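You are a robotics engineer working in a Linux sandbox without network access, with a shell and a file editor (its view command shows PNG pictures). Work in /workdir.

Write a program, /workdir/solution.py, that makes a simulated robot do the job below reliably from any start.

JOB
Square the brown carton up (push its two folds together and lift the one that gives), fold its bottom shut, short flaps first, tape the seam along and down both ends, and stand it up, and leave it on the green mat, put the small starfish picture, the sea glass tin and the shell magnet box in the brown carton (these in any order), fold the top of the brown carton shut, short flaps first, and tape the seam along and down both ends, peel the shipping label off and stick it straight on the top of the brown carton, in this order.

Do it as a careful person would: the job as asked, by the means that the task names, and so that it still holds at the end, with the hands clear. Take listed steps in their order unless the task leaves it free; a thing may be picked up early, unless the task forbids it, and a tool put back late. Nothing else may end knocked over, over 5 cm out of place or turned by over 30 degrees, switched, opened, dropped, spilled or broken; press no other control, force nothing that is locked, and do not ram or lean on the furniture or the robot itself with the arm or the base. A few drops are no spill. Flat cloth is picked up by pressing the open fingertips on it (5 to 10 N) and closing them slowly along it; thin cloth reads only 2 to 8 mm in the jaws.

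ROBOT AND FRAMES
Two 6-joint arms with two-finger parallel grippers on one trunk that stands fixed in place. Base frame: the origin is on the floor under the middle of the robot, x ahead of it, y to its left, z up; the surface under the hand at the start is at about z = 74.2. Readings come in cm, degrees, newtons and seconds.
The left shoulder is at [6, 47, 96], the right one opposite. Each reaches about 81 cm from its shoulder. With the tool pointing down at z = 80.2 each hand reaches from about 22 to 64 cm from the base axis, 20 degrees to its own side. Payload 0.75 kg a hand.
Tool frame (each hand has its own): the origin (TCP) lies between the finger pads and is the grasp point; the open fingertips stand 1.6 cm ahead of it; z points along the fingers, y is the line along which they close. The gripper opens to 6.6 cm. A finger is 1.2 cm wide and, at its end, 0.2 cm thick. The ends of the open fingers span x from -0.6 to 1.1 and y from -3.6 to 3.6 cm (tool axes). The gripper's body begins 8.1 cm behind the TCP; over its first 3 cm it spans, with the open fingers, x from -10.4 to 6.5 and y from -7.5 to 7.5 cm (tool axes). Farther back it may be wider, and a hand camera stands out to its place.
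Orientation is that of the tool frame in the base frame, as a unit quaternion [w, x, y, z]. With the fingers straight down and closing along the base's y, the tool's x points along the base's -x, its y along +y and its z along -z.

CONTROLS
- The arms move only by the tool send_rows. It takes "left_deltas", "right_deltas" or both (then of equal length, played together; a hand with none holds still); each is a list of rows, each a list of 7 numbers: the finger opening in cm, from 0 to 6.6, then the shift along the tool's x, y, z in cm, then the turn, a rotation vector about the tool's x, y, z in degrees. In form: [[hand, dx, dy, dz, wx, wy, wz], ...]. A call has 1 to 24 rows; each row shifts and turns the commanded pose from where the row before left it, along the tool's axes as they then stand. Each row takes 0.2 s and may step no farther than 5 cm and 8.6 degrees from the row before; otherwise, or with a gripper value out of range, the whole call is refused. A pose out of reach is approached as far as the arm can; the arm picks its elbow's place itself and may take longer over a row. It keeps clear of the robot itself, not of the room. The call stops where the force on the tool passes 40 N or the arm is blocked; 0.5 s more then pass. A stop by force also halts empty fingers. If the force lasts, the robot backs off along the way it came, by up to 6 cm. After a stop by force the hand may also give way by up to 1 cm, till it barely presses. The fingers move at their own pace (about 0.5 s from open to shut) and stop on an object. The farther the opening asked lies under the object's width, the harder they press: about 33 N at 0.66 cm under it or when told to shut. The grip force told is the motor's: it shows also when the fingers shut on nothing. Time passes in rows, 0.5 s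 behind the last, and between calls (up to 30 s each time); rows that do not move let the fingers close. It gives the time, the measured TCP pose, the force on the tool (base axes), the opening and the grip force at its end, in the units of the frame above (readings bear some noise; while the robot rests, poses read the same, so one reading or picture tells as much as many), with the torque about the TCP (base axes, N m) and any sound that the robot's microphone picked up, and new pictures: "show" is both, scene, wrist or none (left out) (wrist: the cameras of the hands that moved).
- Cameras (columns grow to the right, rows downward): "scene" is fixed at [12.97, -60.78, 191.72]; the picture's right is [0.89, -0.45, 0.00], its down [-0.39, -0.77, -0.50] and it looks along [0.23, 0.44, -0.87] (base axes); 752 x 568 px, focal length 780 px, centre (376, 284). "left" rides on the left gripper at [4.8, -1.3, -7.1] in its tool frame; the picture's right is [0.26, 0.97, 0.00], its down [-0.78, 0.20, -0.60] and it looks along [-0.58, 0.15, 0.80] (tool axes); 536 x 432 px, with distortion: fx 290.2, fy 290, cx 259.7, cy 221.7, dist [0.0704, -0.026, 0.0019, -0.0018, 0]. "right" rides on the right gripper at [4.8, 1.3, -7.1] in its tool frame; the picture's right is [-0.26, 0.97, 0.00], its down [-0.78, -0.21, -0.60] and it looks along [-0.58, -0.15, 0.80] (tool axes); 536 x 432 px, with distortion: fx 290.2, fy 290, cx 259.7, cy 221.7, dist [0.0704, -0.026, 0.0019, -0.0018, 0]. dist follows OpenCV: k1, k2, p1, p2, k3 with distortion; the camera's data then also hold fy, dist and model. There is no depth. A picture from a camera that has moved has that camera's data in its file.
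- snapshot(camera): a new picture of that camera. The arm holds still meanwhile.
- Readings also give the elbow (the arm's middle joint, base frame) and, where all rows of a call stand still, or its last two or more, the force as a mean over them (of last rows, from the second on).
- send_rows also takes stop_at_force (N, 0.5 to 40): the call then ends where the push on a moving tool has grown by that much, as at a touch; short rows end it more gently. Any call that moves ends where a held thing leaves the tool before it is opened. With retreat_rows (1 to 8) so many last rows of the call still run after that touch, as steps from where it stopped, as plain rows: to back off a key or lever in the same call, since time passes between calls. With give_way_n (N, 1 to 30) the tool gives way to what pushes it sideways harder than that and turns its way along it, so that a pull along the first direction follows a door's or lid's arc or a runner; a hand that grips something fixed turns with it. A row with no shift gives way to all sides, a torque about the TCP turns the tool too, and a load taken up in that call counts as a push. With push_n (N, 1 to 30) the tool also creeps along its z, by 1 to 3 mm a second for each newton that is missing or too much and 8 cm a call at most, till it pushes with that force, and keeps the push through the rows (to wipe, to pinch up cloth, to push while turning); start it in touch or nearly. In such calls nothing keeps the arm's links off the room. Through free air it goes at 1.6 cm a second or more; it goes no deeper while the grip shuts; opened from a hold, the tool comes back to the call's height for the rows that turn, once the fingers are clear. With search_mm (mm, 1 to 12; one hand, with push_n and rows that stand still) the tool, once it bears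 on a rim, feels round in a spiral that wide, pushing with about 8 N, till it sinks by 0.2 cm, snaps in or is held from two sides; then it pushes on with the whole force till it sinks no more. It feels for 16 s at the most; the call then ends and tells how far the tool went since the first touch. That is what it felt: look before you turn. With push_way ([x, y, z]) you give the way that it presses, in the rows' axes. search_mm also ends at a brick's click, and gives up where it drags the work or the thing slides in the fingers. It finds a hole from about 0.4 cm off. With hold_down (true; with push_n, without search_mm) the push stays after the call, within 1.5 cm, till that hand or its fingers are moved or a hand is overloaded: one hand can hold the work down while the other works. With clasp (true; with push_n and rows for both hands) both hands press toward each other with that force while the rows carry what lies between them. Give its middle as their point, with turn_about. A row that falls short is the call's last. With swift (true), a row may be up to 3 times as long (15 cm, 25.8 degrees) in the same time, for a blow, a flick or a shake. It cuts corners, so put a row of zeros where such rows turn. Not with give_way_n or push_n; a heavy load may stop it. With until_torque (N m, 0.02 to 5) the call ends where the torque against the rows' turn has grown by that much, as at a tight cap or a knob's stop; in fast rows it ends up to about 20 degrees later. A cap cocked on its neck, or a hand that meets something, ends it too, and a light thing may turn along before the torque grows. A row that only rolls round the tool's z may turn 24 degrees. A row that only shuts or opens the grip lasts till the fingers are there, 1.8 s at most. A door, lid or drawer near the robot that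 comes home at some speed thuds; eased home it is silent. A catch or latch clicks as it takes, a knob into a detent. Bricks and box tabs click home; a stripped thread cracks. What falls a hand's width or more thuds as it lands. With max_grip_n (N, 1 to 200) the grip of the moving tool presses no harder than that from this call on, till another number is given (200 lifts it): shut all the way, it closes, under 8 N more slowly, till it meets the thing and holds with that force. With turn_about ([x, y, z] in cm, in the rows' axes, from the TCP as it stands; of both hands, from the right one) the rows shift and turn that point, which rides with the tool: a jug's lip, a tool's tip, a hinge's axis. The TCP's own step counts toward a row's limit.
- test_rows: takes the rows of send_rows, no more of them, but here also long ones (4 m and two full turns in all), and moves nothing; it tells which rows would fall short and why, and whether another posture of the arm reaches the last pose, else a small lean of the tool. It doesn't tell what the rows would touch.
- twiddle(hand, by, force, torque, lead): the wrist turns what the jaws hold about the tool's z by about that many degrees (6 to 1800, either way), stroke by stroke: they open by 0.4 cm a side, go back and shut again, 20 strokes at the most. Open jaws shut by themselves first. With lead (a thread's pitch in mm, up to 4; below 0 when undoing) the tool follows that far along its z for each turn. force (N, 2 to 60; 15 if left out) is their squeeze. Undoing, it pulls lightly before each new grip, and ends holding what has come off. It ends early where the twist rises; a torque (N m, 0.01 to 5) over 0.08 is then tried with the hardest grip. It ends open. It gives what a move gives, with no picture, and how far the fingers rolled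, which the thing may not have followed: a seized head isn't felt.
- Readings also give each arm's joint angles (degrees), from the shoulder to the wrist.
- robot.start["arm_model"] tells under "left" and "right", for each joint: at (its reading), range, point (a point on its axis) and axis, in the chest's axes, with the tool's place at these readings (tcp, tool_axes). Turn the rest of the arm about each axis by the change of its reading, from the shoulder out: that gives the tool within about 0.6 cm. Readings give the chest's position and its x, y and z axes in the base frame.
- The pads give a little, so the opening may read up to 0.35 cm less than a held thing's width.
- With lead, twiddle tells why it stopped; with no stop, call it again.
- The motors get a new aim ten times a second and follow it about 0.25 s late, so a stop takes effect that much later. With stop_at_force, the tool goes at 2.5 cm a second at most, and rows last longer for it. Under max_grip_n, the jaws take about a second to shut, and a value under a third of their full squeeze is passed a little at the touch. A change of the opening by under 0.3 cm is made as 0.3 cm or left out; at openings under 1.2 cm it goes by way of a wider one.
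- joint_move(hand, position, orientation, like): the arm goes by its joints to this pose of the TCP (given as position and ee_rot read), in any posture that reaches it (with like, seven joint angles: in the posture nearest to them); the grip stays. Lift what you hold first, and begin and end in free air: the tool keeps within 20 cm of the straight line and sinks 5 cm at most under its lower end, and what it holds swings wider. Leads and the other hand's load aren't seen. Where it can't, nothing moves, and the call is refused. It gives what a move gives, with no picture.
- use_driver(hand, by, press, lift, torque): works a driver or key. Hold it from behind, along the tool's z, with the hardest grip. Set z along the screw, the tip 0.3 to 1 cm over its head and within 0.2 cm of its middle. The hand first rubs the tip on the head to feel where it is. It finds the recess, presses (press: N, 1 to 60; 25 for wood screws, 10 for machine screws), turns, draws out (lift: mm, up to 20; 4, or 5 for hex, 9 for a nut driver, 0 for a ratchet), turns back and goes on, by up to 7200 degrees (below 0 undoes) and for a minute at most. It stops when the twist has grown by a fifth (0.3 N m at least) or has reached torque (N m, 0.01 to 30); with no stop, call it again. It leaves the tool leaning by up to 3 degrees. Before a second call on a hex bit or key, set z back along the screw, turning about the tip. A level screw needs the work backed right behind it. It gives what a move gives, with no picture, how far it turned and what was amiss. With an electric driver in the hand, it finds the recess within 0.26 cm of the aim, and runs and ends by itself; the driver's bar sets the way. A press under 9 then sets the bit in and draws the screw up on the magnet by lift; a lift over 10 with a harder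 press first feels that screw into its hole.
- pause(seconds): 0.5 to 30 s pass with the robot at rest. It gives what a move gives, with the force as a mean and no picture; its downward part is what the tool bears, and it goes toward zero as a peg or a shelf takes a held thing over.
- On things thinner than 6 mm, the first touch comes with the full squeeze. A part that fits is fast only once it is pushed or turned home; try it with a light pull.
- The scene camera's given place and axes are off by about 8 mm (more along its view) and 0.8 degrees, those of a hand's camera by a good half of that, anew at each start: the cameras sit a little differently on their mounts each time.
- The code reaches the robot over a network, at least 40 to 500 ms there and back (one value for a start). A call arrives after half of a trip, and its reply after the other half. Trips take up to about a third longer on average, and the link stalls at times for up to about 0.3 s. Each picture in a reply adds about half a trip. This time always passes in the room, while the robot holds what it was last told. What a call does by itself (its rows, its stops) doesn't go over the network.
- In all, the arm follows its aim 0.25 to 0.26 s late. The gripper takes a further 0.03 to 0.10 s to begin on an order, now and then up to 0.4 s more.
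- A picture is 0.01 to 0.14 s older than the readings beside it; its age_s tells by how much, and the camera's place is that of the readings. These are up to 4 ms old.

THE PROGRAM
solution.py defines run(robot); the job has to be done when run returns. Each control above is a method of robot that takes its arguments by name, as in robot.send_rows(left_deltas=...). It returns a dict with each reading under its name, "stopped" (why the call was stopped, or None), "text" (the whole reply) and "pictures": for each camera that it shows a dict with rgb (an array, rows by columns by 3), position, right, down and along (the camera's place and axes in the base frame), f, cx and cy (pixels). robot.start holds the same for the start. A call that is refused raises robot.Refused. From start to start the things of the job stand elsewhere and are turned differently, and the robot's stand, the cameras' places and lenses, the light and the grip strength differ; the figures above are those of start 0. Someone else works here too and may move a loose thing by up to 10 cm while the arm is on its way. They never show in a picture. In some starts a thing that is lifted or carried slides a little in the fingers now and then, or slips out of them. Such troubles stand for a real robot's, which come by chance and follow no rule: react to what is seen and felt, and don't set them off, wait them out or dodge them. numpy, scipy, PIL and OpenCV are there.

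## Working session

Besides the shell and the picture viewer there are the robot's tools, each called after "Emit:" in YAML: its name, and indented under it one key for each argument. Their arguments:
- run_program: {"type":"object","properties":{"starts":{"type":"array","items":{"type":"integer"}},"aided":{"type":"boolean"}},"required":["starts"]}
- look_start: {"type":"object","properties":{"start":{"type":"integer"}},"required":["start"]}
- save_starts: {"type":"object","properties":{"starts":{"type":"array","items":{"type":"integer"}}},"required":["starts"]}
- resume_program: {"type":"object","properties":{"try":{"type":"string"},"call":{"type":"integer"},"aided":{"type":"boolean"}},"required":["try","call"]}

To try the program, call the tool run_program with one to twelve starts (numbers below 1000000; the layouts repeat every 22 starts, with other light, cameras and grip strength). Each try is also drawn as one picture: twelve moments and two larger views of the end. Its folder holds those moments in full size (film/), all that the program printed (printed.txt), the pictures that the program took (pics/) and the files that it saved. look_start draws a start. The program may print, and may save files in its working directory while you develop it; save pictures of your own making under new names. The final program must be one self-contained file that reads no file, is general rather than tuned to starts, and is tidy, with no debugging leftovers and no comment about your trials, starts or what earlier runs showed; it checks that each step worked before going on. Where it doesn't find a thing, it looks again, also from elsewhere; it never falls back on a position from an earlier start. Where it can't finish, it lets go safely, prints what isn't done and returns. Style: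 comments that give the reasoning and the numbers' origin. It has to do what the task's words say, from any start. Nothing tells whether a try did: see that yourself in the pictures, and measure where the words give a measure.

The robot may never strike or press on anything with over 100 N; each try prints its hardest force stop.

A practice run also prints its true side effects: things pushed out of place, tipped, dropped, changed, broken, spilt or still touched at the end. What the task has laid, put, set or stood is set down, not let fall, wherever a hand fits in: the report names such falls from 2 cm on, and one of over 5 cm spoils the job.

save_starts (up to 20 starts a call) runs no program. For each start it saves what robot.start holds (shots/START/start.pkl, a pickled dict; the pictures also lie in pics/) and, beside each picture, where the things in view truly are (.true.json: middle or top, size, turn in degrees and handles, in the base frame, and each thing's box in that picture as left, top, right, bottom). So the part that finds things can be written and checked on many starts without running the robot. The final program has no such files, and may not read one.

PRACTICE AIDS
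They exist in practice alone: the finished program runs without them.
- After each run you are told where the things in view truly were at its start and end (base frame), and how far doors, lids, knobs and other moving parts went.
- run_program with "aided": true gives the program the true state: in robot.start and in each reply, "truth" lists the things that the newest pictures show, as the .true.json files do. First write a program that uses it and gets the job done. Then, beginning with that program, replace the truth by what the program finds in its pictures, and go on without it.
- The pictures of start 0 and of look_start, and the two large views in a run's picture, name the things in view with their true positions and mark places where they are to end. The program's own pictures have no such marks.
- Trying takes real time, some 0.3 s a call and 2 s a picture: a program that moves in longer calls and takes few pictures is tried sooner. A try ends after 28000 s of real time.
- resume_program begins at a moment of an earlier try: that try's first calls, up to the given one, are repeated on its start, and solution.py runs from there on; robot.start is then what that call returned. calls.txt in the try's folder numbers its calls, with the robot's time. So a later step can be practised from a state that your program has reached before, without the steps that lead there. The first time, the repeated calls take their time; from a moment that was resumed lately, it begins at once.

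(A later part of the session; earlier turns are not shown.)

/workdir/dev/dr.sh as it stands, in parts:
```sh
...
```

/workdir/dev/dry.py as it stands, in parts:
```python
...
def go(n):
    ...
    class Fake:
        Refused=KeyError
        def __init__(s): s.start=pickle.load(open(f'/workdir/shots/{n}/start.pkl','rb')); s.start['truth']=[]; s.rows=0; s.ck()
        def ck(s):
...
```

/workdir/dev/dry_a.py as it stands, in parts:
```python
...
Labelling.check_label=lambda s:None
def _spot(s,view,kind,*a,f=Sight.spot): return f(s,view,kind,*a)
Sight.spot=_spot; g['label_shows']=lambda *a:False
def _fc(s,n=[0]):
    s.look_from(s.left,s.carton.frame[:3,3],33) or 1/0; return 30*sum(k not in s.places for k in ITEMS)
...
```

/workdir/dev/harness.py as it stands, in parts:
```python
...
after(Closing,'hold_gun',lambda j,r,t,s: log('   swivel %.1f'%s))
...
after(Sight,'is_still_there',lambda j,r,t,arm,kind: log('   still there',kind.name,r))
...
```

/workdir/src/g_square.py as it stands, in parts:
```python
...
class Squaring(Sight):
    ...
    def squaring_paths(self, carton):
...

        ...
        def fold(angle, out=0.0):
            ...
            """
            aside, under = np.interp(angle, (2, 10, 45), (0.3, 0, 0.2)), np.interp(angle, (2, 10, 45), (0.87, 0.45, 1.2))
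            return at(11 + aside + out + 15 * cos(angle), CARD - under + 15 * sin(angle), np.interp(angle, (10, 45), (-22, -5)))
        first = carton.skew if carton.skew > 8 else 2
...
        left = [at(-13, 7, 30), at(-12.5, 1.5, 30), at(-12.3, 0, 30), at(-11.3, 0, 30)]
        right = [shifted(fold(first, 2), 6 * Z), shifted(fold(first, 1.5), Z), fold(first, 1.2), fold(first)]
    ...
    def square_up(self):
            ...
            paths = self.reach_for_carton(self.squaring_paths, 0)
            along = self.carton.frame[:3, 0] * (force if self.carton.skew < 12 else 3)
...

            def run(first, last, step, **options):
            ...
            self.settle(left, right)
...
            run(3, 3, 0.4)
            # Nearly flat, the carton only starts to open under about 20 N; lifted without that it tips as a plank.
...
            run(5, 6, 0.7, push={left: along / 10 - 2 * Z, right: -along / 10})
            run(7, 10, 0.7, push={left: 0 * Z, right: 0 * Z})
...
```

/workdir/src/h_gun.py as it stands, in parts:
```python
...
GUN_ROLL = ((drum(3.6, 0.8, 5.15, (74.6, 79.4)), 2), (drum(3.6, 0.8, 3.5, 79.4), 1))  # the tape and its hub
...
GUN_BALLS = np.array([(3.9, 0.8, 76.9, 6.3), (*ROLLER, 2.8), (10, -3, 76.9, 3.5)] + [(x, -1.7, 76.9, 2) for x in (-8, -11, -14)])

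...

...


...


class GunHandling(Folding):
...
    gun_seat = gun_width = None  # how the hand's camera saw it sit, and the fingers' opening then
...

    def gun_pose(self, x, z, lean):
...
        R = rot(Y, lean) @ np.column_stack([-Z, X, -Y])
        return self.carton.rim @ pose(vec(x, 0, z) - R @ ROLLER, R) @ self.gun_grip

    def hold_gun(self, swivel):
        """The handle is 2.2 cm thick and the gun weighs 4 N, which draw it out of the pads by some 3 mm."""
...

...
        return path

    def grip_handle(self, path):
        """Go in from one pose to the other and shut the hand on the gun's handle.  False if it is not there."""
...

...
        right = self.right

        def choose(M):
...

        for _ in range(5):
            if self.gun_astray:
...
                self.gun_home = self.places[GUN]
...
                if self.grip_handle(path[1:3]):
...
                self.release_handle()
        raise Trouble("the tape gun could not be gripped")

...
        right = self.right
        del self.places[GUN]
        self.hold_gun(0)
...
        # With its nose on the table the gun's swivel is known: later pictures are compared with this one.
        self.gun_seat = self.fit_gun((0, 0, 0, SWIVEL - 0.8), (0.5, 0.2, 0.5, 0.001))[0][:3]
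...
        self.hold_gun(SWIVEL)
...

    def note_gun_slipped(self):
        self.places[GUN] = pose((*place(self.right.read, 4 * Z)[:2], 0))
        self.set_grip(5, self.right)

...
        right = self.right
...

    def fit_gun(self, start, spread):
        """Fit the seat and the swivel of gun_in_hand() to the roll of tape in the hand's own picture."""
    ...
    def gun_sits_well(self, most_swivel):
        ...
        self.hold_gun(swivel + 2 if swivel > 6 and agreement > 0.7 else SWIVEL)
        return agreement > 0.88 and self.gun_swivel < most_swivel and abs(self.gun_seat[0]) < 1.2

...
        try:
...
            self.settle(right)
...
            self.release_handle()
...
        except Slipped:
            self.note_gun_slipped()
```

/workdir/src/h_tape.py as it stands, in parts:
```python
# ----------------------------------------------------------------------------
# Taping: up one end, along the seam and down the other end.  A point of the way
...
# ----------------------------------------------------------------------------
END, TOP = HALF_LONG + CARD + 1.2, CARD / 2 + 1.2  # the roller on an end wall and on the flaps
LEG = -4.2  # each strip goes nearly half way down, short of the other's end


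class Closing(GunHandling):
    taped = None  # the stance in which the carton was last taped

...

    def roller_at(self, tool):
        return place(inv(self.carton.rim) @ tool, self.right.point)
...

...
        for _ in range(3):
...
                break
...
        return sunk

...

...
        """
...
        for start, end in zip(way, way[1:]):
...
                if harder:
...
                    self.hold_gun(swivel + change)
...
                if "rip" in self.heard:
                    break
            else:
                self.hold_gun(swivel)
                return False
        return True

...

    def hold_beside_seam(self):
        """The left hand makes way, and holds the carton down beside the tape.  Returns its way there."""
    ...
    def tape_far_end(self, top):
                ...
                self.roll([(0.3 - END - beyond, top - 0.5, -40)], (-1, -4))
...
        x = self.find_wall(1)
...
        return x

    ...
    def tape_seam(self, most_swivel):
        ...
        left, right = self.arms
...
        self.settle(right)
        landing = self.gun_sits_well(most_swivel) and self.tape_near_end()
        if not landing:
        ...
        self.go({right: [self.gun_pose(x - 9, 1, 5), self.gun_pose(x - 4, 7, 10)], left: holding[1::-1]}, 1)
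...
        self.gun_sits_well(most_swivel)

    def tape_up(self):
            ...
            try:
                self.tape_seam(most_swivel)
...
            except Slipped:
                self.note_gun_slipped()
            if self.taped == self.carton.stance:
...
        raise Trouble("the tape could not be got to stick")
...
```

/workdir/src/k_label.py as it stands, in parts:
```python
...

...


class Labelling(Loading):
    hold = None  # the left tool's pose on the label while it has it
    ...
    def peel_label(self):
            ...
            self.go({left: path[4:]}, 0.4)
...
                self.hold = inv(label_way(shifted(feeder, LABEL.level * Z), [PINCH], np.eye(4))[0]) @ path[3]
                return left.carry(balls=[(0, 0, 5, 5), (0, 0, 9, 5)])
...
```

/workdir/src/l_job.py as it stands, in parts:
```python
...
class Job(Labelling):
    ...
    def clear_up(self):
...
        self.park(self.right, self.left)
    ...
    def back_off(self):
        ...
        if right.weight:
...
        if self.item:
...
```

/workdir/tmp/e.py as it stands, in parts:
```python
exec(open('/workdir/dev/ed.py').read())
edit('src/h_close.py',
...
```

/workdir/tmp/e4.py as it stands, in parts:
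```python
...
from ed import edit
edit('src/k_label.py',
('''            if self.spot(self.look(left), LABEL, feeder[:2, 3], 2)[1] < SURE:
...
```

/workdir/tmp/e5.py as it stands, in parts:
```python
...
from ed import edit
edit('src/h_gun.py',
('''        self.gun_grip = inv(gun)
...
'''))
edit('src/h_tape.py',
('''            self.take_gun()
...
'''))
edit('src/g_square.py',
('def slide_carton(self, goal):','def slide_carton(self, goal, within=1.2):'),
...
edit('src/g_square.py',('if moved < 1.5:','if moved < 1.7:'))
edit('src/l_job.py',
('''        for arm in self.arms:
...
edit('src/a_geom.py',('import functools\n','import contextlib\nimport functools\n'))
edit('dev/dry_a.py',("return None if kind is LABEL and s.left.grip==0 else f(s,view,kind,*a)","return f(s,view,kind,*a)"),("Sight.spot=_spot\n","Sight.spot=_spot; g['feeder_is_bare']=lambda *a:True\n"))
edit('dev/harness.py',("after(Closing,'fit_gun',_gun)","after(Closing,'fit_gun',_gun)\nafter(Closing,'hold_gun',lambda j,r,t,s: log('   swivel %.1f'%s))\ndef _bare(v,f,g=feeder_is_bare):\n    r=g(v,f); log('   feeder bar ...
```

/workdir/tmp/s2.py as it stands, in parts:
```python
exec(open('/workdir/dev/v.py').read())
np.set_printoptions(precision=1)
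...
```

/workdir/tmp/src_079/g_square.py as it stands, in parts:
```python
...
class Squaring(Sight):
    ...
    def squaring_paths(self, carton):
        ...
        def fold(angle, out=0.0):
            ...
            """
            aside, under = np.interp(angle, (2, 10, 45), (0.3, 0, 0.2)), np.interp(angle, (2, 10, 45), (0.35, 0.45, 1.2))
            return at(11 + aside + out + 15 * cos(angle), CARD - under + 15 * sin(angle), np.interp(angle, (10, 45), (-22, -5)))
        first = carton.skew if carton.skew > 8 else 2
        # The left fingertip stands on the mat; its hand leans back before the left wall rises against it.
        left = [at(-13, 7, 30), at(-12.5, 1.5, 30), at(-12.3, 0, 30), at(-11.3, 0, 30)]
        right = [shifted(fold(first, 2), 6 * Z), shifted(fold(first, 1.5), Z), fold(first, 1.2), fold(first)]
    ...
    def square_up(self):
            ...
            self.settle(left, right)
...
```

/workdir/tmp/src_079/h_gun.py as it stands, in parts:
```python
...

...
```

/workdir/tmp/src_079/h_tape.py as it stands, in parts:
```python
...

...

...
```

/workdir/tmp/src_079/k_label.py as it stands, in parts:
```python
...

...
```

```bash
cd /workdir; diff -rq src tmp/src_079; cat > tmp/e80.py <<'EOF'
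exec(open('/workdir/dev/ed.py').read())
edit('src/g_square.py',
("np.interp(angle, (2, 10, 45), (0.35, 0.45, 1.2))","np.interp(angle, (2, 10, 45), (0.87, 0.45, 1.2))"),
("""        # The left fingertip stands on the mat; its hand leans back before the left wall rises against it.
""","""        # The left fingertip stays on the mat; its hand leans back before the left wall rises against it.
"""),
("""            along = self.carton.frame[:3, 0] * (force if self.carton.skew < 12 else 3)
""","""            along = self.carton.frame[:3, 0] * (force if self.carton.skew < 12 else 3)
            down = -Z * (self.carton.skew <= 8)  # a flat fold is so low that the fingertip has to feel the table
"""),
("""            run(2, 2, 0.4, push={left: -4 * Z})
            self.settle(right)
""","""            run(2, 2, 0.4, push={left: -4 * Z, right: 3 * down})
"""),
("""            self.press({left: along - 4 * Z, right: -along})
            run(4, 4, 0.4)
""","""            self.press({left: along - 4 * Z, right: down - along})
            run(4, 4, 0.4, push={right: -along})
"""))

s=open('src/k_label.py').read()
a=s.index('def feeder_is_bare'); b=s.index('class Labelling')
s=s[:a]+'''def label_shows(view, feeder):
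    """Whether the label's place is paler than the feeder round it, as the label is by 0.5.  None if too little is in view."""
    middle = slab(range(-1, 6), range(-3, 4), LABEL.level)
    rim = np.vstack([slab((6.5, 7), range(-3, 4), LABEL.level), slab(range(-1, 8), (-4.8, 4.8), LABEL.level)])
    middle, rim = (view.sample(view.shade, spots)[view.sample(view.clear, spots) > 0.99]
                   for spots in (place(feeder, middle)[None], place(feeder, rim)[None]))
    return np.percentile(middle, 30) > np.median(rim) + 0.25 if min(len(middle), len(rim)) >= 3 else None


'''+s[b:]
open('src/k_label.py','w').write(s)
edit('src/k_label.py',
("""            if feeder_is_bare(self.look(left), feeder):
""","""            shows = label_shows(self.look(left), feeder)
            if not (label_shows(self.look(), feeder) if shows is None else shows):
"""))
edit('dev/harness.py',
("""def _bare(v,f,g=feeder_is_bare):
    r=g(v,f); log('   feeder bare',r); return r
feeder_is_bare=_bare""","""def _bare(v,f,g=label_shows):
    r=g(v,f); log('   label shows',r); return r
label_shows=_bare"""))
edit('dev/dry_a.py',("g['feeder_is_bare']=lambda *a:True","g['label_shows']=lambda *a:False"))

# ---- gun
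s=open('src/h_gun.py').read()
a=s.index('class GunHandling'); b=s.index('    def hold_gun')
s=s[:a]+'''def handy_place(M):
    """The nearest place where the gun points about ahead and is near enough for the shoulder to lift it."""
    return level_pose(np.clip(M[0, 3], 44, 49), np.clip(M[1, 3], -46, -38), np.clip(heading(M[:, 0]), -15, -5))


def lies_at(M, goal):
    return steps_between(M, goal, 2, 8) == 1


class GunHandling(Folding):
    gun_home = None  # where it lay before the robot touched it
    gun_astray = False  # it has not been seen at its handy place since it was last touched
    gun_seat = gun_width = None  # how the hand's camera saw it sit, and the fingers' opening then
    gun_swivel, gun_grip = SWIVEL, GUN_GRIP  # how far its nose is taken to have sunk, and the tool's pose on it

    def gun_pose(self, x, z, lean):
        """The tool's pose with the roller's axis at (x, z) in the rim's frame, and the gun leaning toward +x."""
        R = rot(Y, lean) @ np.column_stack([-Z, X, -Y])
        return self.carton.rim @ pose(vec(x, 0, z) - R @ ROLLER, R) @ self.gun_grip

'''+s[b:]
a=s.index('    def grip_handle')
s=s[:a]+'''    def carrying_path(self, raised):
        """On from the raised gun's pose, low over the table and round the leaflet, to beside the carton."""
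        roller = inv(self.gun_grip) @ pose(ROLLER)
        first, last, path = raised @ roller, self.gun_pose(*BESIDE) @ roller, []
        for share, back in ((0.2, 3), (0.4, 5), (0.6, 5), (0.8, 3), (1, 0)):
            M = shifted(blend(first, last, share), -back * X)
            M[2, 3] = np.interp(share, (0, 0.3, 0.75, 1), (first[2, 3], TABLE + 6, TABLE + 7, last[2, 3]))
            path.append(M @ inv(roller))
        return path

'''+s[a:]
a=s.index('    def take_gun'); b=s.index('    def fit_gun')
s=s[:a]+'''    def take_gun(self, then):
        """Take the gun from a handy place and bring it beside the carton, in a posture that suits the poses to come."""
        right = self.right

        def choose(M):
            path = self.gun_path(M)
            return path + self.carrying_path(path[-1]) + then if lies_at(M, handy_place(M)) else path[:1]

        for _ in range(5):
            if self.gun_astray:
                self.slide_gun(handy_place(self.gun_home))
            before = self.places[GUN]
            path = self.reach_for(right, GUN, choose, 5)
            if self.gun_home is None or steps_between(self.places[GUN], before, 3, 12) > 1:  # someone else has moved it
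                self.gun_home = self.places[GUN]
            self.gun_astray = True
            if len(path) > 1:
                if self.grip_handle(path[1:3]):
                    return self.raise_gun(path[3:6])
                self.release_handle()
        raise Trouble("the tape gun could not be gripped")

    def raise_gun(self, path):
        right = self.right
        del self.places[GUN]
        self.hold_gun(0)
        self.go({right: path[:2]}, 1.2, 5)
        # With its nose on the table the gun's swivel is known: later pictures are compared with this one.
        self.gun_seat = self.fit_gun((0, 0, 0, SWIVEL - 0.8), (0.5, 0.2, 0.5, 0.001))[0][:3]
        self.go({right: path[2]}, 1.2, 5)
        self.gun_width = right.width
        self.hold_gun(SWIVEL)
        self.go({right: self.carrying_path(path[2])}, 1.5, 5)

    def note_gun_slipped(self):
        self.places[GUN] = pose((*place(self.right.read, 4 * Z)[:2], 0))
        self.set_grip(5, self.right)

    def slide_gun(self, goal):
        """Find the gun, and slide it along the table till it is seen to lie at the goal."""
        right = self.right

        def path(turn, pitch, lean):
            R = rot(X, lean) @ pointing(X, pitch, rot(Z, turn) @ X)
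            here, there = (M @ pose(GUN_GRIP[:3, 3], R) for M in (self.places[GUN], goal))
            return [here @ pose(-back * Z) for back in (6, 0)] + [shifted(blend(here, there, t), 0.3 * Z) for t in (0.1, 0.5, 1)]

        for _ in range(4):
            self.survey(right, [GUN])
            self.gun_astray = not lies_at(self.places[GUN], goal)
            if not self.gun_astray:
                return
            boxes = self.things(but=GUN) + self.carton.boxes()
            slants = sorted(((pitch, lean) for pitch in (5, -15, 25, -35, 45) for lean in (0, 12, -12)), key=norm)
            best = right.roomiest([path(turn, *slant) for slant in slants for turn in (0, 180)], boxes, 1)
            self.approach({right: best}, 5)
            if self.grip_handle(best[:2]):
                self.go({right: best[2:]}, 1, 4)
                self.places[GUN] = goal
            self.release_handle()
        raise Trouble("the tape gun could not be slid to its place")

'''+s[b:]
a=s.index('    def put_gun_back')
s=s[:a]+'''    def put_gun_down(self):
        right, goal = self.right, handy_place(self.gun_home)
        up = [P @ inv(GUN_GRIP) @ self.gun_grip for P in self.gun_path(goal)[2:]]
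        way = self.carrying_path(up[-1])[::-1] + up[::-1]
        try:
            self.approach({right: way}, 0)
            self.go({right: way[1:-3]}, 1.5, 5)
            self.settle(right)
            self.go({right: way[-3:]}, 1, 5)
            self.release_handle()
            self.places[GUN] = goal
        except Slipped:
            self.note_gun_slipped()


'''
s=s.replace('''GUN_BALLS = np''','''OVER, BESIDE = (7, 6, 30), (17, 4, 45)  # clear of the carton: see gun_pose()
GUN_BALLS = np''')
open('src/h_gun.py','w').write(s)

# ---- tape
s=open('src/h_tape.py').read()
a=s.index('# Taping: up'); b=s.index('    def roller_at')
s=s[:a]+'''# Taping: up one end, along the seam and down the other end.  A point of the way
# is (x, z, lean), as in gun_pose().  About 1 N m twists the gun in the fingers,
# so it always leans the way that the roller is pushed.
# ----------------------------------------------------------------------------
END, TOP = HALF_LONG + CARD + 1.2, CARD / 2 + 1.2  # the roller on an end wall and on the flaps
LEG = -4.2  # each strip goes nearly half way down, short of the other's end


class Closing(GunHandling):
    taped = None  # the stance in which the carton was last taped

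    def on_wall(self, x, z):
        """The flatter the gun lies, the less the wall twists it, but near the mat the hand needs room."""
        return x, z, np.sign(x) * np.interp(self.carton.rim[2, 3] + z - MAT, (5.7, 13), (58, 73))

'''+s[b:]
a=s.index('    def lay_tape'); b=s.index('    def hold_beside_seam')
s=s[:a]+'''    def bear_on(self, point, force, sunk):
        """Press the roller on.  Where the carton yields or the gun twists the push fades, so the aim follows by up to 2 cm."""
        inward = vec(*unit(force), 0)
        for _ in range(3):
            self.roll([point + sunk * inward], force)
            beyond = -self.right.lag() @ self.carton.rim[:3, :3] @ inward[[0, 2, 1]]
            if beyond < 0.2 or sunk == 2:
                break
            sunk = min(sunk + beyond, 2)
        return sunk

    def lay_tape(self, way, press):
        """Press the roller on and roll it along the way.  False if the tape does not stick.

        It sticks under 5 N or more and within 1.3 cm of the seam, and only then is the roll heard to rip.  While
        it is silent a harder press is tried, and then other swivels: 4 degrees move the roller by that much.
        """
        inward, sunk = vec(*unit(press), 0), 0
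        for start, end in zip(way, way[1:]):
            swivel = self.gun_swivel
            for harder, change in ((0, 0), (2, 0), (2, 4), (2, -4)):
                if harder:
                    self.roll([end + (sunk - 1) * inward])
                    self.hold_gun(swivel + change)
                    self.roll([start + (sunk - 1) * inward])
                self.heard, force = "", press + harder * inward[:2]
                sunk = self.bear_on(start, force, sunk)
                # The tape's pull and the joints' friction hold the roller back with about 3 N.
                self.roll([end + sunk * inward], force + 3 * unit(np.subtract(end, start)[:2]))
                if "snap" in self.heard:
                    raise Trouble("the tape has torn off")
                if "rip" in self.heard:
                    break
            else:
                self.hold_gun(swivel)
                return False
        return True

    def untwisted(self, x, z, lean):
        """A twist by the near wall that parts the fingers by 1 mm leaves the roller 14 mm behind: this makes up for it."""
        behind = np.clip(14 * (self.right.width - self.gun_width), 0, 3)
        return x - behind * cos(lean), z + behind * sin(lean), lean

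    def tape_near_end(self):
        """Up the wall and over the edge.  Returns where the roller is to come down; None if the tape does not stick."""
        self.roll([BESIDE], step=2)
        self.find_carton()
        self.roll([self.on_wall(END + 2.3, LEG)], step=1)
        x = self.find_wall(-1)
        if not self.lay_tape([self.on_wall(x, z) for z in (LEG, LEG + 1.3, -0.3)], (-6.5, 0)):
            self.roll([self.on_wall(x + 3, LEG), BESIDE], step=1)
            return None
        self.roll([self.untwisted(*self.on_wall(x, 0.5))], (-5, 3))
        # A roller that is at all low catches on the flaps' ends, so it hops over them.
        self.roll([self.untwisted(x + 0.5, TOP + 1.5, 50)], (0, 3))
        self.roll([self.untwisted(x - 2, TOP + 1.5, 20)], (0, 2))
        return self.untwisted(x - 2.5, TOP, 20)

    def tape_flaps(self, *way):
        if not self.lay_tape(way, (0, -7)):
            raise Trouble("the tape does not stick to the flaps")

'''+s[b:]
open('src/h_tape.py','w').write(s)
edit('src/h_tape.py',
("""        self.roll([(-END - 1.2, -0.6, -60)])
        x = self.find_wall(1)
        self.lay_tape((x, -0.8, -60), (x, LEG - 0.5, -60), (6, 0))  # end_is_bare() sees whether it stuck
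""","""        self.roll([self.on_wall(-END - 1.2, -0.6)])
        x = self.find_wall(1)
        self.lay_tape([self.on_wall(x, z) for z in (-0.8, LEG + 1, LEG - 0.5)], (6, 0))  # end_is_bare() sees whether it stuck
"""),
("""        way = (OVER, BESIDE, (END, LEG, 48), (END, 0, 60), (0, TOP, 15), (-END, TOP, -30), (-END, LEG, -60), (-26, -2, 10))
        self.approach({right: [self.gun_pose(*point) for point in way]}, 0)
""","""        way = [self.on_wall(x, z) for x, z in ((END, LEG), (END, 0), (-END, 0), (-END, LEG))]
        self.take_gun([self.gun_pose(*point) for point in way[:2] + [(0, TOP, 15)] + way[2:] + [(-26, -2, 10)]])
        self.roll([OVER], step=2)
        self.settle(right)
"""),
("""        self.travel(right, self.gun_pose(*OVER))
""","""        self.go({right: self.gun_pose(*OVER)}, 1.5, 5)
"""),
("""                self.take_gun()
                self.tape_seam(most_swivel)
                self.put_gun_back()
""","""                self.tape_seam(most_swivel)
                self.put_gun_down()
"""),
("return self.bring_gun_home()","return self.slide_gun(handy_place(self.gun_home))"))
edit('src/l_job.py',("self.bring_gun_home()","self.slide_gun(self.gun_home)"),("self.put_gun_back()","self.put_gun_down()"))
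EOF
python3 tmp/e80.py && grep -n "put_gun_back\|bring_gun_home\|feeder_is_bare" -r src dev; sed -n '/def tape_seam/,/def end_is_bare/p' src/h_tape.py
```

```text
dev/z1.py:15:    def back(): j.put_gun_back(); j.park(R,L); j.find_carton()
    def tape_seam(self, most_swivel):
        """Begins with the left hand on the flaps.  Returns early, with it still there, where a new grip may help."""
        left, right = self.arms
        way = [self.on_wall(x, z) for x, z in ((END, LEG), (END, 0), (-END, 0), (-END, LEG))]
        self.take_gun([self.gun_pose(*point) for point in way[:2] + [(0, TOP, 15)] + way[2:] + [(-26, -2, 10)]])
        self.roll([OVER], step=2)
        self.settle(right)
        landing = self.gun_sits_well(most_swivel) and self.tape_near_end()
        if not landing:
            return
        self.tape_flaps(landing, (4.5, TOP, 18), (0, TOP, 15))
        self.press({right: -6 * Z})
        top = self.roller_at(right.read)[2]
        holding = self.hold_beside_seam()  # half the seam is enough to keep the flaps shut
        self.tape_flaps((0, top, 15), (-5, top, 10), (1.7 - END, top, -15))
        x = self.tape_far_end(top)
        self.cut_tape(x)
        self.taped = self.carton.stance
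        self.let_up(left)
        self.go({right: [self.gun_pose(x - 9, 1, 5), self.gun_pose(x - 4, 7, 10)], left: holding[1::-1]}, 1)
        self.go({right: self.gun_pose(*OVER)}, 1.5, 5)
        self.gun_sits_well(most_swivel)

    def tape_up(self):
        for most_swivel in (11, 11, 18, 18, 18):
            try:
                self.tape_seam(most_swivel)
                self.put_gun_down()
            except Slipped:
                self.note_gun_slipped()
            if self.taped == self.carton.stance:
                return self.slide_gun(handy_place(self.gun_home))
        raise Trouble("the tape could not be got to stick")

    def end_is_bare(self, arm):
```

```bash
cd /workdir; cat > tmp/e81.py <<'EOF'
exec(open('/workdir/dev/ed.py').read())
edit('src/h_tape.py',("""        self.roll([OVER], step=2)
        self.settle(right)
""","""        self.go({right: self.gun_pose(*OVER)}, 2, 4)
        self.settle(right)
"""))
edit('src/h_gun.py',("""        return agreement > 0.88 and self.gun_swivel < most_swivel and abs(self.gun_seat[0]) < 1.2
""","""        seated = abs(self.gun_seat[0]) < 1.2 and abs(self.right.width - self.gun_width) < 0.13
        return seated and agreement > 0.88 and self.gun_swivel < most_swivel
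"""))
edit('dev/dry_a.py',("def _spot(s,view,kind,*a,f=Sight.spot): return f(s,view,kind,*a)",
"""def _spot(s,view,kind,*a,f=Sight.spot):
    r=f(s,view,kind,*a)
    return (s.places[GUN]@level_pose(*np.random.normal(size=3)*(0.2,0.2,1)),1) if kind is GUN and s.gun_home is not None else r"""))
EOF
python3 tmp/e81.py; cat dev/guns.json; echo; time D=2 dev/dr.sh 0 1 2 3 4 5 6 7 8 9 10 11
```

```text
{"0": [49.5, -39.8, 25], "1": [48.4, -38.4, 0], "2": [50.1, -37.2, -10], "3": [45, -37, -10], "4": [45, -37, -10], "5": [45, -37, -10], "6": [45, -37, -10], "7": [48.7, -40.6, -10], "8": [48.8, -42.6, 20], "9": [42.4, -38.3, 5], "10": [62, -43, 0], "11": [49, -41, -8], "12": [49, -41, -8], "13": [41, -37, 20], "14": [43.8, -36.1, -10], "15": [49, -41, -8], "16": [49, -41, -8], "17": [53.7, -39.8, 15], "18": [45, -37, -10], "19": [44.9, -36.7, -10]}
1 11s cpu == end call 462 t 1101 tw 2 2 tape_seam.take_gun.r:9/-2.1/s35 tape_seam.tape_near_en.r:22/-2.5/s30 put_gun_down.go.r:16/-2.9/s19 turn_over.go.l:25/0.6/s34 turn_over.go.r:6/1.5/s57 turn_over.press.r:6/2.2/s75 load.put_in.l:19/-2.2/s21 peel_label.go.l:25/-1.4/s15 peel_label.set_grip.l:29/-0.7/s53
0 12s cpu == end call 492 t 1152 tw 2 3 fold_shut.go.l:21/10.3/s10 tape_seam.take_gun.r:13/-2.1/s33 tape_seam.tape_near_en.r:26/-2.6/s31 tape_seam.hold_beside_.l:25/10.4/s10 put_gun_down.go.r:22/-2.9/s19 turn_over.go.l:10/1.0/s42 load.put_in.l:15/-2.2/s28 peel_label.go.l:25/-1.4/s28 peel_label.set_grip.l:25/-0.7/s56 clear_up.slide_gun.r:41/-2.0/s34
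2 11s cpu == end call 476 t 1111 tw 2 2 stand_on_top.reach_for_ca.l:38/0.9/s59 tape_seam.take_gun.r:10/-2.1/s30 tape_seam.tape_near_en.r:25/-2.7/s33 put_gun_down.go.r:13/-2.9/s30 load.put_in.l:10/-2.2/s21 peel_label.go.l:19/-1.4/s14 peel_label.set_grip.l:19/-0.7/s60
3 11s cpu == end call 461 t 1096 tw 2 2 square_up.go.r:33/3.8/s10 square_up.press.r:36/3.8/s10 tape_seam.take_gun.r:14/-2.1/s30 tape_seam.tape_near_en.r:27/-2.2/s34 put_gun_down.go.r:21/-2.9/s17 turn_over.go.l:19/0.7/s49 load.put_in.l:15/-2.2/s32 peel_label.go.l:25/-1.4/s16 peel_label.set_grip.l:25/-0.7/s47
5 10s cpu == end call 459 t 1098 tw 2 2 square_up.go.l:7/-1.8/s66 square_up.go.r:36/4.6/s8 square_up.press.r:40/4.8/s8 stand_on_top.go.l:7/5.5/s29 stand_on_top.set_grip.l:7/7.2/s55 tape_seam.take_gun.r:9/-2.1/s29 tape_seam.tape_near_en.r:21/-3.6/s35 put_gun_down.go.r:14/-2.9/s19 put_gun_down.release_hand.r:8/8.4/s19 turn_over.go.l:13/0.7/s47 load.put_in.l:6/-2.2/s31 peel_label.go.l:31/-1.4/s16 peel_label.set_grip.l:31/-0.7/s61
4 12s cpu == end call 464 t 1100 tw 2 2 square_up.go.l:13/-0.5/s58 fold_shut.fold_short_f.l:7/11.5/s48 tape_seam.take_gun.r:11/-2.1/s28 tape_seam.tape_near_en.r:22/-4.7/s35 put_gun_down.go.r:16/-2.9/s25 turn_over.go.l:21/0.8/s46 load.put_in.l:12/-2.2/s27 peel_label.go.l:32/-1.4/s34 peel_label.set_grip.l:32/-0.7/s67
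6 11s cpu == end call 464 t 1101 tw 2 2 square_up.go.l:14/-0.1/s59 fold_shut.go.l:32/9.9/s10 tape_seam.take_gun.r:9/-2.1/s29 tape_seam.tape_near_en.r:26/-1.5/s33 tape_seam.hold_beside_.l:28/10.0/s9 put_gun_down.go.r:15/-2.9/s16 load.put_in.l:4/-2.2/s22 peel_label.go.l:30/-1.4/s32 peel_label.set_grip.l:30/-0.7/s60
7 11s cpu == end call 454 t 1086 tw 2 2 square_up.go.l:8/2.5/s62 fold_shut.go.l:24/12.0/s10 tape_seam.take_gun.r:14/-2.1/s34 tape_seam.tape_near_en.r:23/-0.2/s35 tape_seam.hold_beside_.l:22/12.1/s10 put_gun_down.go.r:19/-2.9/s26 turn_over.go.l:16/0.0/s43 turn_over.go.r:18/0.8/s68 turn_over.press.l:29/0.8/s63 load.put_in.l:12/-2.2/s32 peel_label.go.l:18/-1.4/s27 peel_label.set_grip.l:18/-0.7/s47
8 12s cpu == end call 498 t 1160 tw 2 2 square_up.go.l:2/2.2/s69 square_up.press.l:5/3.9/s69 fold_shut.fold_short_f.l:8/11.5/s47 tape_seam.take_gun.r:10/-2.1/s35 tape_seam.go.r:43/3.0/s9 tape_seam.tape_near_en.r:24/-3.9/s32 put_gun_down.go.r:19/-2.9/s26 turn_over.go.l:8/1.0/s47 turn_over.press.l:8/2.2/s68 load.put_in.l:17/-2.2/s29 peel_label.go.l:20/-1.4/s42 peel_label.set_grip.l:20/-0.7/s57 clear_up.slide_gun.r:43/-2.0/s34
9 12s cpu == end call 525 t 1220 tw 2 3 3 square_up.go.l:13/0.1/s55 tape_seam.take_gun.r:8/-2.1/s26 tape_seam.tape_near_en.r:24/-3.2/s36 put_gun_down.go.r:15/-2.9/s14 turn_over.go.l:17/0.9/s49 load.put_in.l:14/-2.2/s27 peel_label.go.l:21/-1.5/s30 peel_label.set_grip.l:28/-0.8/s78 clear_up.slide_gun.r:48/-1.9/s27
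10 11s cpu == end call 499 t 1165 tw 2 3 square_up.go.l:6/2.5/s66 fold_shut.fold_short_f.l:7/11.5/s49 fold_shut.go.l:19/12.1/s9 tape_seam.take_gun.r:12/-2.1/s33 tape_seam.tape_near_en.r:24/-0.1/s32 tape_seam.hold_beside_.l:21/12.1/s9 put_gun_down.go.r:17/-2.9/s21 turn_over.go.l:23/0.8/s47 load.put_in.l:6/-2.2/s28 peel_label.go.l:24/-1.4/s15 peel_label.set_grip.l:24/-0.7/s57 clear_up.slide_gun.r:25/-2.8/s34
11 12s cpu == end call 508 t 1192 tw 3 3 2 2 fold_shut.fold_short_f.l:6/11.5/s50 fold_shut.go.l:23/12.1/s10 tape_seam.take_gun.r:11/-2.1/s36 put_gun_down.go.r:16/-2.9/s19 tape_seam.tape_near_en.r:24/-0.1/s33 tape_seam.hold_beside_.l:19/12.1/s10 turn_over.go.l:22/0.3/s39 load.put_in.l:5/-2.2/s39 peel_label.go.l:23/-1.4/s24 peel_label.set_grip.l:23/-0.7/s55
real	1m11.854s
user	2m18.487s
sys	0m1.416s
```

```bash
cd /workdir; cat > tmp/q6.py <<'EOF'
exec(open('/workdir/dev/ck.py').read())
for n in range(20):
    T={}
    for f in glob.glob(f'/workdir/shots/{n}/pics/*.true.json'): T.update({t['name']:t for t in json.load(open(f))['things']})
    l=[(k,{a:b for a,b in t.items() if a in('centre','top','size','yaw')}) for k,t in T.items() if 'leaf' in k or 'tent' in k or 'card' in k]
    print(n,T['green mat']['top'][:2],l)
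j=layout(4); R=j.right; j.places.pop(GUN); j.hold_gun(SWIVEL)
for st in ('on flaps','on bottom'):
  for cx in (40,42):
    j.carton=j.taping_place(st).but(flaps=(90,)*4,x=cx)
    for p in (BESIDE,(END+2.3,LEG,45),j.on_wall(END+2.3,LEG),j.on_wall(END,LEG),j.on_wall(END,0.5),(END,0.5,55)):
        Q,m=R.posture([j.gun_pose(*BESIDE),j.gun_pose(*p)]); P,r=R.balls(Q[-1:]); P=P[0]; M,half=LEAFLET
        e=np.abs((P-M[:3,3])@M[:3,:3])-half; g=norm(np.maximum(e,0),axis=-1)+np.minimum(e.max(-1),0)-r; k=g.argmin()
        print(st,cx,np.round(p),'m%.0f'%m,'gap %.1f'%g[k],k,np.round(P[k],1),r[k],'table %.1f'%(P[6:,2]-74-r[6:]).min())
EOF
sed -n 1,12p dev/v.py | cut -c1-200; python3 tmp/q6.py
```

```text
import sys,json,pickle,glob,time,os
os.chdir('/workdir')
for f in sorted(glob.glob('src/[a-y]_*.py')): exec(compile(open(f).read(),f,'exec'))
np.set_printoptions(precision=2, suppress=True, linewidth=200)
def pic(f):
    f=f.replace('.png',''); d=json.load(open(f+'.json')); d['rgb']=cv2.imread(f+'.png')[:,:,::-1].copy(); return d
def things(s): return {t['name']:t for t in json.load(open(f'shots/{s}/pics/000_scene.true.json'))['things']}
def overlay(v,parts,col=(255,0,255)):
    im=v.rgb.copy(); p=v.paint(parts); e=cv2.morphologyEx(p,cv2.MORPH_GRADIENT,np.ones((2,2)))>0; im[e]=col; return im
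def mont(ims,cols,sc=1,out='tmp/m.png'):
    ims=[cv2.resize(i,None,fx=sc,fy=sc,interpolation=cv2.INTER_AREA if sc<1 else cv2.INTER_CUBIC) for i in ims]; h=max(i.shape[0] for i in ims); w=max(i.shape[1] for i in ims)
    M=np.zeros((h*((len(ims)+cols-1)//cols),w*cols,3),'u1')
0 [42.8, -1.5] []
1 [42.8, -1.5] []
2 [42.8, -1.5] []
3 [42.8, -1.5] []
4 [42.8, -1.5] []
5 [42.8, -1.5] []
6 [42.8, -1.5] []
7 [47.8, -6.5] []
8 [42.8, -1.5] []
9 [37.8, -1.5] []
10 [47.8, -6.5] []
11 [47.8, -6.5] []
12 [47.8, -6.5] []
13 [37.8, -1.5] []
14 [42.8, -1.5] []
15 [47.8, -6.5] []
16 [47.8, -6.5] []
17 [47.8, -6.5] []
18 [42.8, -1.5] []
19 [42.8, -1.5] []
on flaps 40 [17  4 45] m49 gap 4.1 14 [ 59.4 -27.8  98.5] 6.3 table 18.2
on flaps 40 [15. -4. 45.] m42 gap 2.6 14 [ 57.9 -26.2  90.3] 6.3 table 10.0
on flaps 40 [15. -4. 73.] m26 gap -3.0 19 [ 69.2 -38.3  92.2] 2.0 table 4.3
on flaps 40 [13. -4. 73.] m28 gap -1.5 19 [ 67.6 -36.6  92.2] 2.0 table 4.3
on flaps 40 [13.  0. 73.] m35 gap 0.1 19 [ 67.6 -36.6  96.9] 2.0 table 9.0
on flaps 40 [13.  0. 55.] m44 gap 4.8 14 [ 56.6 -24.8  92.9] 6.3 table 12.6
on flaps 42 [17  4 45] m46 gap 2.2 14 [ 61.4 -27.8  98.5] 6.3 table 18.2
on flaps 42 [15. -4. 45.] m39 gap 0.8 14 [ 59.9 -26.2  90.3] 6.3 table 10.0
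on flaps 42 [15. -4. 73.] m24 gap -4.9 19 [ 71.2 -38.3  92.2] 2.0 table 4.3
on flaps 42 [13. -4. 73.] m26 gap -3.4 19 [ 69.6 -36.6  92.2] 2.0 table 4.3
on flaps 42 [13.  0. 73.] m32 gap -1.8 19 [ 69.6 -36.6  96.9] 2.0 table 9.0
on flaps 42 [13.  0. 55.] m41 gap 2.9 14 [ 58.6 -24.8  92.9] 6.3 table 12.6
on bottom 40 [17  4 45] m41 gap 1.5 14 [ 59.4 -27.8  91.1] 6.3 table 10.8
on bottom 40 [15. -4. 45.] m31 gap 0.1 14 [ 57.9 -26.2  82.9] 6.3 table 2.6
on bottom 40 [15. -4. 58.] m24 gap -1.7 19 [ 67.6 -36.6  91.8] 2.0 table -0.1
on bottom 40 [13. -4. 58.] m25 gap -0.2 19 [ 66.1 -35.   91.8] 2.0 table -0.1
on bottom 40 [13.  0. 67.] m27 gap -1.1 19 [ 67.2 -36.1  92.2] 2.0 table 2.7
on bottom 40 [13.  0. 55.] m34 gap 2.3 14 [ 56.6 -24.8  85.5] 6.3 table 5.2
on bottom 42 [17  4 45] m38 gap -0.4 14 [ 61.4 -27.8  91.1] 6.3 table 10.8
on bottom 42 [15. -4. 45.] m29 gap -1.8 14 [ 59.9 -26.2  82.9] 6.3 table 2.6
on bottom 42 [15. -4. 58.] m21 gap -3.6 19 [ 69.6 -36.6  91.8] 2.0 table -0.1
on bottom 42 [13. -4. 58.] m23 gap -2.1 19 [ 68.1 -35.   91.8] 2.0 table -0.1
on bottom 42 [13.  0. 67.] m25 gap -3.0 19 [ 69.2 -36.1  92.2] 2.0 table 2.7
on bottom 42 [13.  0. 55.] m32 gap 0.4 14 [ 58.6 -24.8  85.5] 6.3 table 5.2
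```

```bash
cd /workdir; cat > tmp/q7.py <<'EOF'
exec(open('/workdir/dev/v.py').read())
ims=[]
for n in range(20):
    s=pickle.load(open(f'shots/{n}/start.pkl','rb')); v=View(s['pictures']['scene']); im=v.rgb.copy()
    # top view at z=92
    xs,ys=np.arange(95,40,-0.25),np.arange(35,-60,-0.25)
    P=np.stack(np.meshgrid(xs,ys,[92.],indexing='ij'),-1)[:,:,0]; top=v.sample(v.rgb,P).copy()
    for y in (-30,-36,-42): cv2.line(top,(int((35-y)*4),0),(int((35-y)*4),219),(255,0,255),1)
    cv2.line(top,(0,int((95-68)*4)),(379,int((95-68)*4)),(0,255,0),1)
    cv2.putText(top,str(n),(5,20),0,0.7,(255,0,0),2); ims.append(top)
mont(ims,4,0.9)
EOF
python3 tmp/q7.py
```

```text
(no output)
```

View /workdir/tmp/m.png

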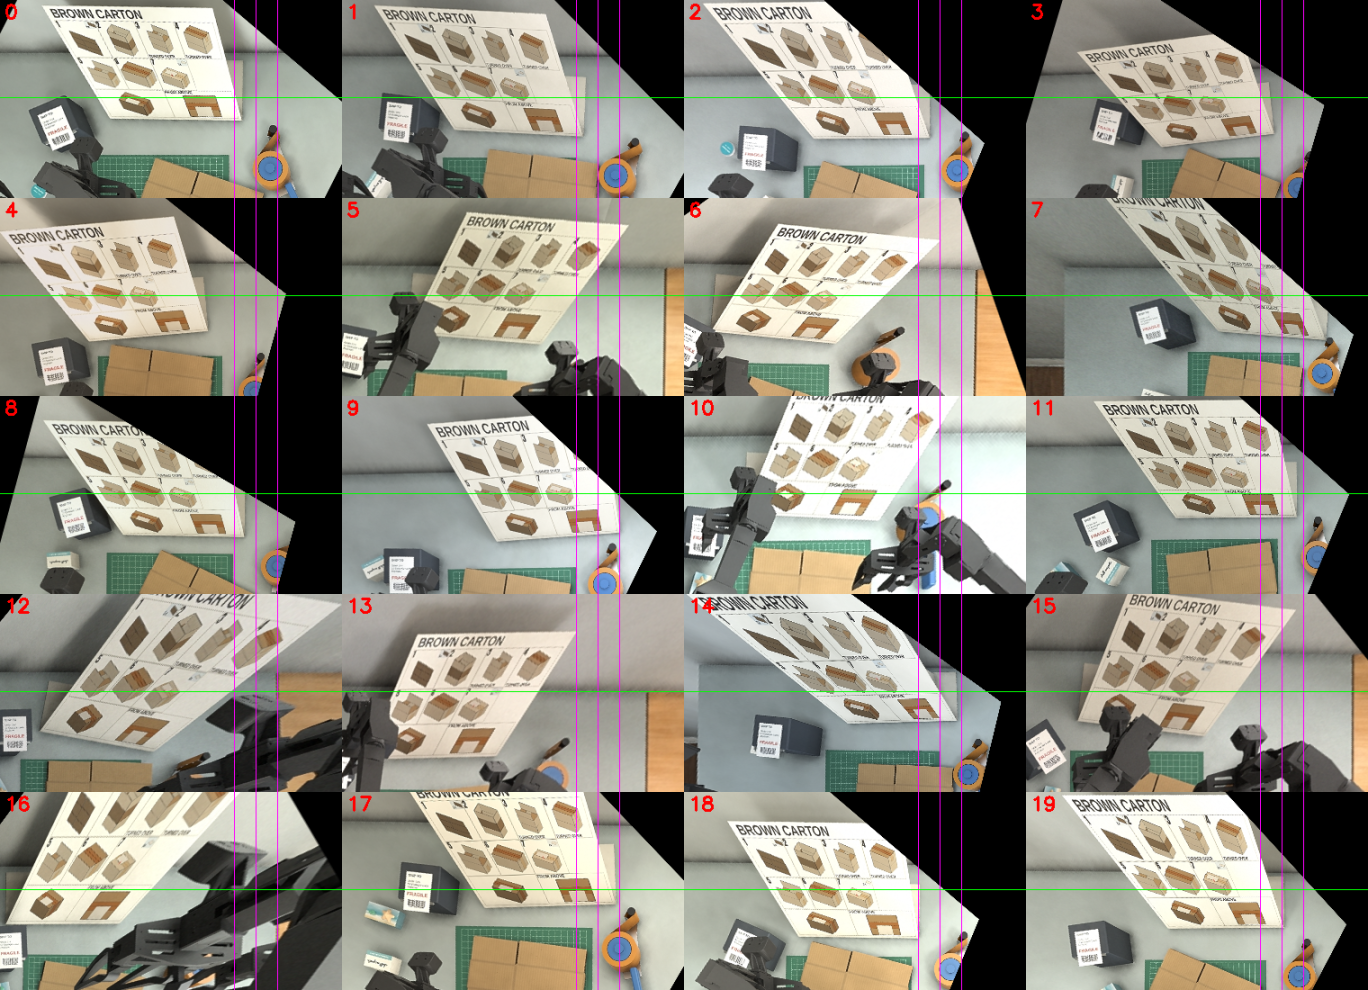

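```bash
cd /workdir; cat > tmp/q7.py <<'EOF'
exec(open('/workdir/dev/v.py').read())
ims=[]
for n in range(20):
    s=pickle.load(open(f'shots/{n}/start.pkl','rb')); v=View(s['pictures']['scene']); im=v.rgb.copy()
    xs,ys=np.arange(85,50,-0.125),np.arange(-10,-55,-0.125)
    P=np.stack(np.meshgrid(xs,ys,[74.],indexing='ij'),-1)[:,:,0]; top=v.sample(v.rgb,P).copy()
    for y in (-30,-36,-42): cv2.line(top,(int((-10-y)*8),0),(int((-10-y)*8),279),(255,0,255),1)
    for x in (60,65,70): cv2.line(top,(0,int((85-x)*8)),(379,int((85-x)*8)),(0,200,0),1)
    cv2.putText(top,'%d m%.0f'%(n,things(n)['green mat']['top'][0]),(5,20),0,0.7,(255,0,0),2); ims.append(top)
mont(ims,5,0.75)
EOF
python3 tmp/q7.py
```

```text
(no output)
```

View /workdir/tmp/m.png

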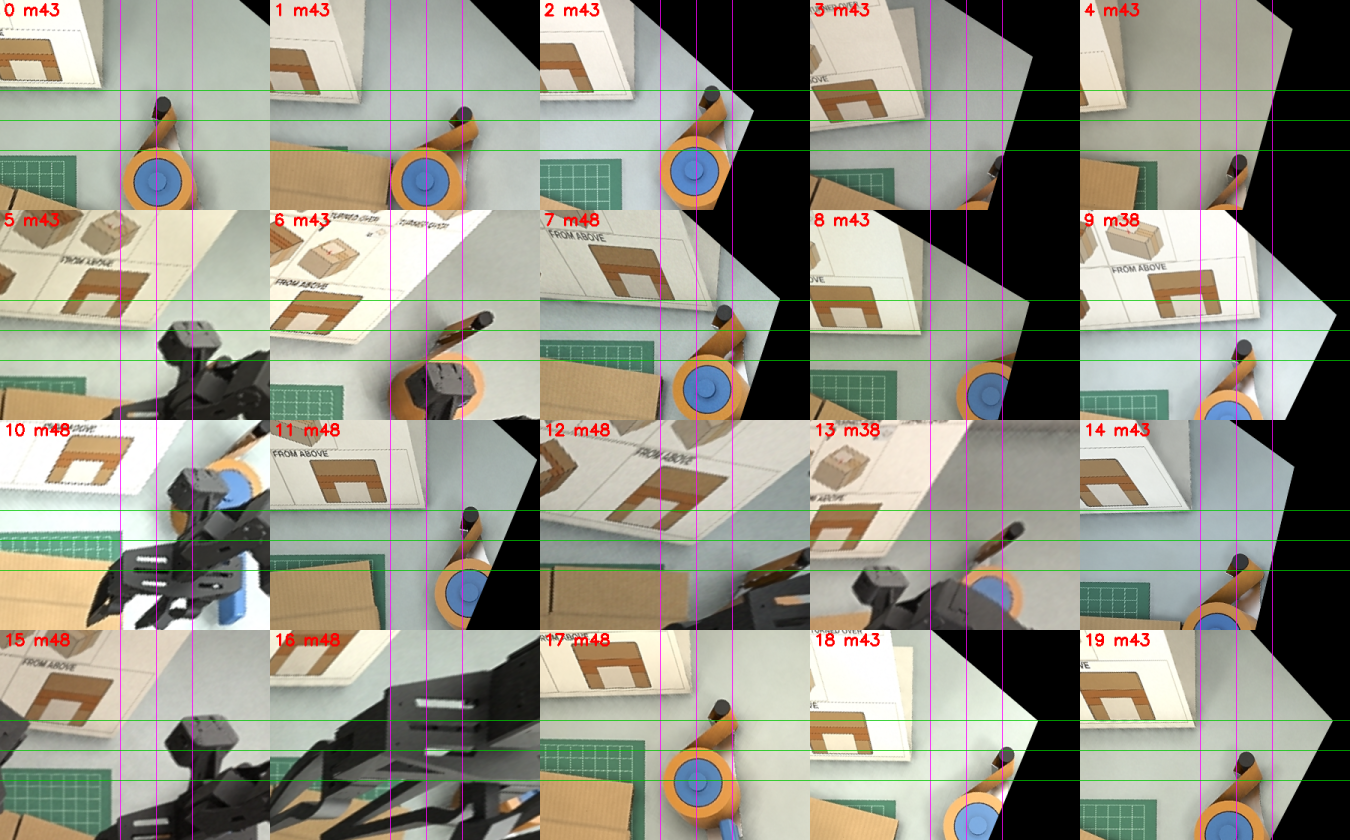

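```bash
cd /workdir; sed -i 's/(5.7, 13), (58, 73))/(5.7, 13), (55, 68))/' src/h_tape.py; cat > tmp/q8.py <<'EOF'
exec(open('/workdir/dev/ck.py').read())
def vals(view,feeder):
    middle = slab(range(-1, 6), range(-3, 4), LABEL.level)
    rim = np.vstack([slab((6.5, 7), range(-3, 4), LABEL.level), slab(range(-1, 8), (-4.8, 4.8), LABEL.level)])
    m,r=(view.sample(view.shade, spots)[view.sample(view.clear, spots) > 0.99] for spots in (place(feeder, middle)[None], place(feeder, rim)[None]))
    return '%d/%d'%(len(m),len(r))+(':%.2f'%(np.percentile(m,30)-np.median(r)) if min(len(m),len(r))>=3 else '')
for d in sorted(glob.glob('runs/07[6-9]_start*')):
    run=os.path.basename(d)
    if not os.path.exists(d+'/log.txt'): continue
    L=open(f'runs/{run}/log.txt').read().split('\n'); k=[i for i,l in enumerate(L) if 'feeder bare' in l]
    if not k: continue
    k=k[0]; n=max(int(l.split()[0]) for l in L[k-6:k] if l[:1].isdigit())+2; out=[]
    try:
        for c,cam,make,st,tr in looks(run):
            if n-45<=c<=n+14 and LABEL in st['places']: out.append(('*' if c==n else '')+cam[0]+vals(make(),st['places'][LABEL]))
    except Exception as e: out.append(str(e)[:30])
    print(run,*out)
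# white balance
p=pic('runs/079_start57/pics/008_scene.png'); c=View(pickle.load(open('shots/57/start.pkl','rb'))['pictures']['scene']).cast()
for cast in ((0,0),c):
    view=View(p,cast); mat,_=view.search(GREEN_MAT,(45,0),25,GREEN_MAT.turns,0.5); flat,_=view.search(FLAT_CARTON,mat,18,FLAT_CARTON.turns,0.5)
    fit,ag=view.match([view.green,view.card],lambda p:GREEN_MAT.at(level_pose(*p[:3]))+Carton("lying",*p[3:],skew=2).parts(),(*mat,*flat),(2,2,4)*2); print(cast,fit,ag)
EOF
python3 tmp/q8.py; D=2 C=-3 dev/dr.sh 12 13 14 15 16 17 18 19
```

```text
079_start25 l0/0 r0/0 s49/32:0.47 s49/32:0.47 l49/32:0.43 *l15/13:-0.01 s49/32:-0.02
079_start26 s43/32:0.50 l0/0 r7/2 s29/25:0.50 s0/4 l49/32:0.42 *l9/15:-0.02 s49/32:-0.01
079_start32 s49/32:0.50 l0/0 r0/0 s49/30:0.48 s10/14:0.52 l49/32:0.48 *l30/20:-0.01 s49/32:-0.01
079_start40 s48/32:0.51 l0/0 r0/0 s10/17:0.50 s0/0 l49/32:0.41 *l20/15:-0.09 s18/24:-0.01
079_start53 l0/0 r31/9:0.34 s0/15 s17/23:0.52 l49/32:0.44 *l7/9:-0.04 l49/32:0.00 l49/32:0.00 s49/32:-0.00
079_start56 l0/0 r0/0 s27/32:0.58 s0/1 l49/31:0.52 *l43/20:-0.00 s49/32:-0.01
(0, 0) [ 36.3  -0.   -0.   37.9  -3.  -83.1] 0.7849060297012329
[-0.1  0.1] [ 36.3   0.1  -0.1  37.8  -2.8 -83.2] 0.9514387845993042
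13 11s cpu == end call 499 t 1151 tw 2 2 
12 11s cpu == end call 511 t 1201 tw 2 2 2 2 fold_shut.fold_short_f.l:3/11.5/s50 fold_shut.go.l:22/11.7/s10 tape_seam.take_gun.r:7/-2.1/s36 tape_seam.hold_beside_.l:24/11.8/s10 load.put_in.l:6/-2.2/s40
14 10s cpu == end call 486 t 1120 tw 2 2 square_up.go.l:3/2.5/s70 square_up.go.r:23/2.0/s8 square_up.press.l:7/5.4/s70 stand_on_top.reach_for_ca.l:8/3.8/s59 stand_on_top.go.l:3/4.5/s27 stand_on_top.set_grip.l:3/6.1/s53 fold_shut.go.l:27/11.0/s9 tape_seam.hold_beside_.l:21/11.1/s9
15 10s cpu == end call 461 t 1089 tw 2 2 square_up.go.l:4/0.6/s67 square_up.press.l:8/4.0/s67 stand_on_top.go.l:7/4.9/s27 stand_on_top.set_grip.l:7/6.4/s52 fold_shut.fold_short_f.l:4/11.5/s50 tape_seam.go.r:38/4.8/s7
16 11s cpu == end call 451 t 1076 tw 2 2 square_up.go.l:5/0.8/s66 square_up.press.l:8/4.0/s66 stand_on_top.go.l:7/5.4/s27 stand_on_top.set_grip.l:7/7.2/s51 fold_shut.fold_short_f.l:3/11.5/s50 tape_seam.take_gun.r:3/-2.1/s36 put_gun_down.release_hand.r:5/8.1/s22 load.put_in.l:5/-2.2/s32
17 12s cpu == end call 522 t 1206 tw 2 2 2 fold_shut.fold_short_f.l:7/11.5/s49 fold_shut.fold_short_f.r:2/11.5/s41 tape_seam.go.r:40/4.8/s8
18 11s cpu == end call 459 t 1089 tw 2 2 tape_seam.go.r:38/1.5/s8
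19 11s cpu == end call 470 t 1101 tw 2 2 tape_seam.go.r:43/2.6/s9
```

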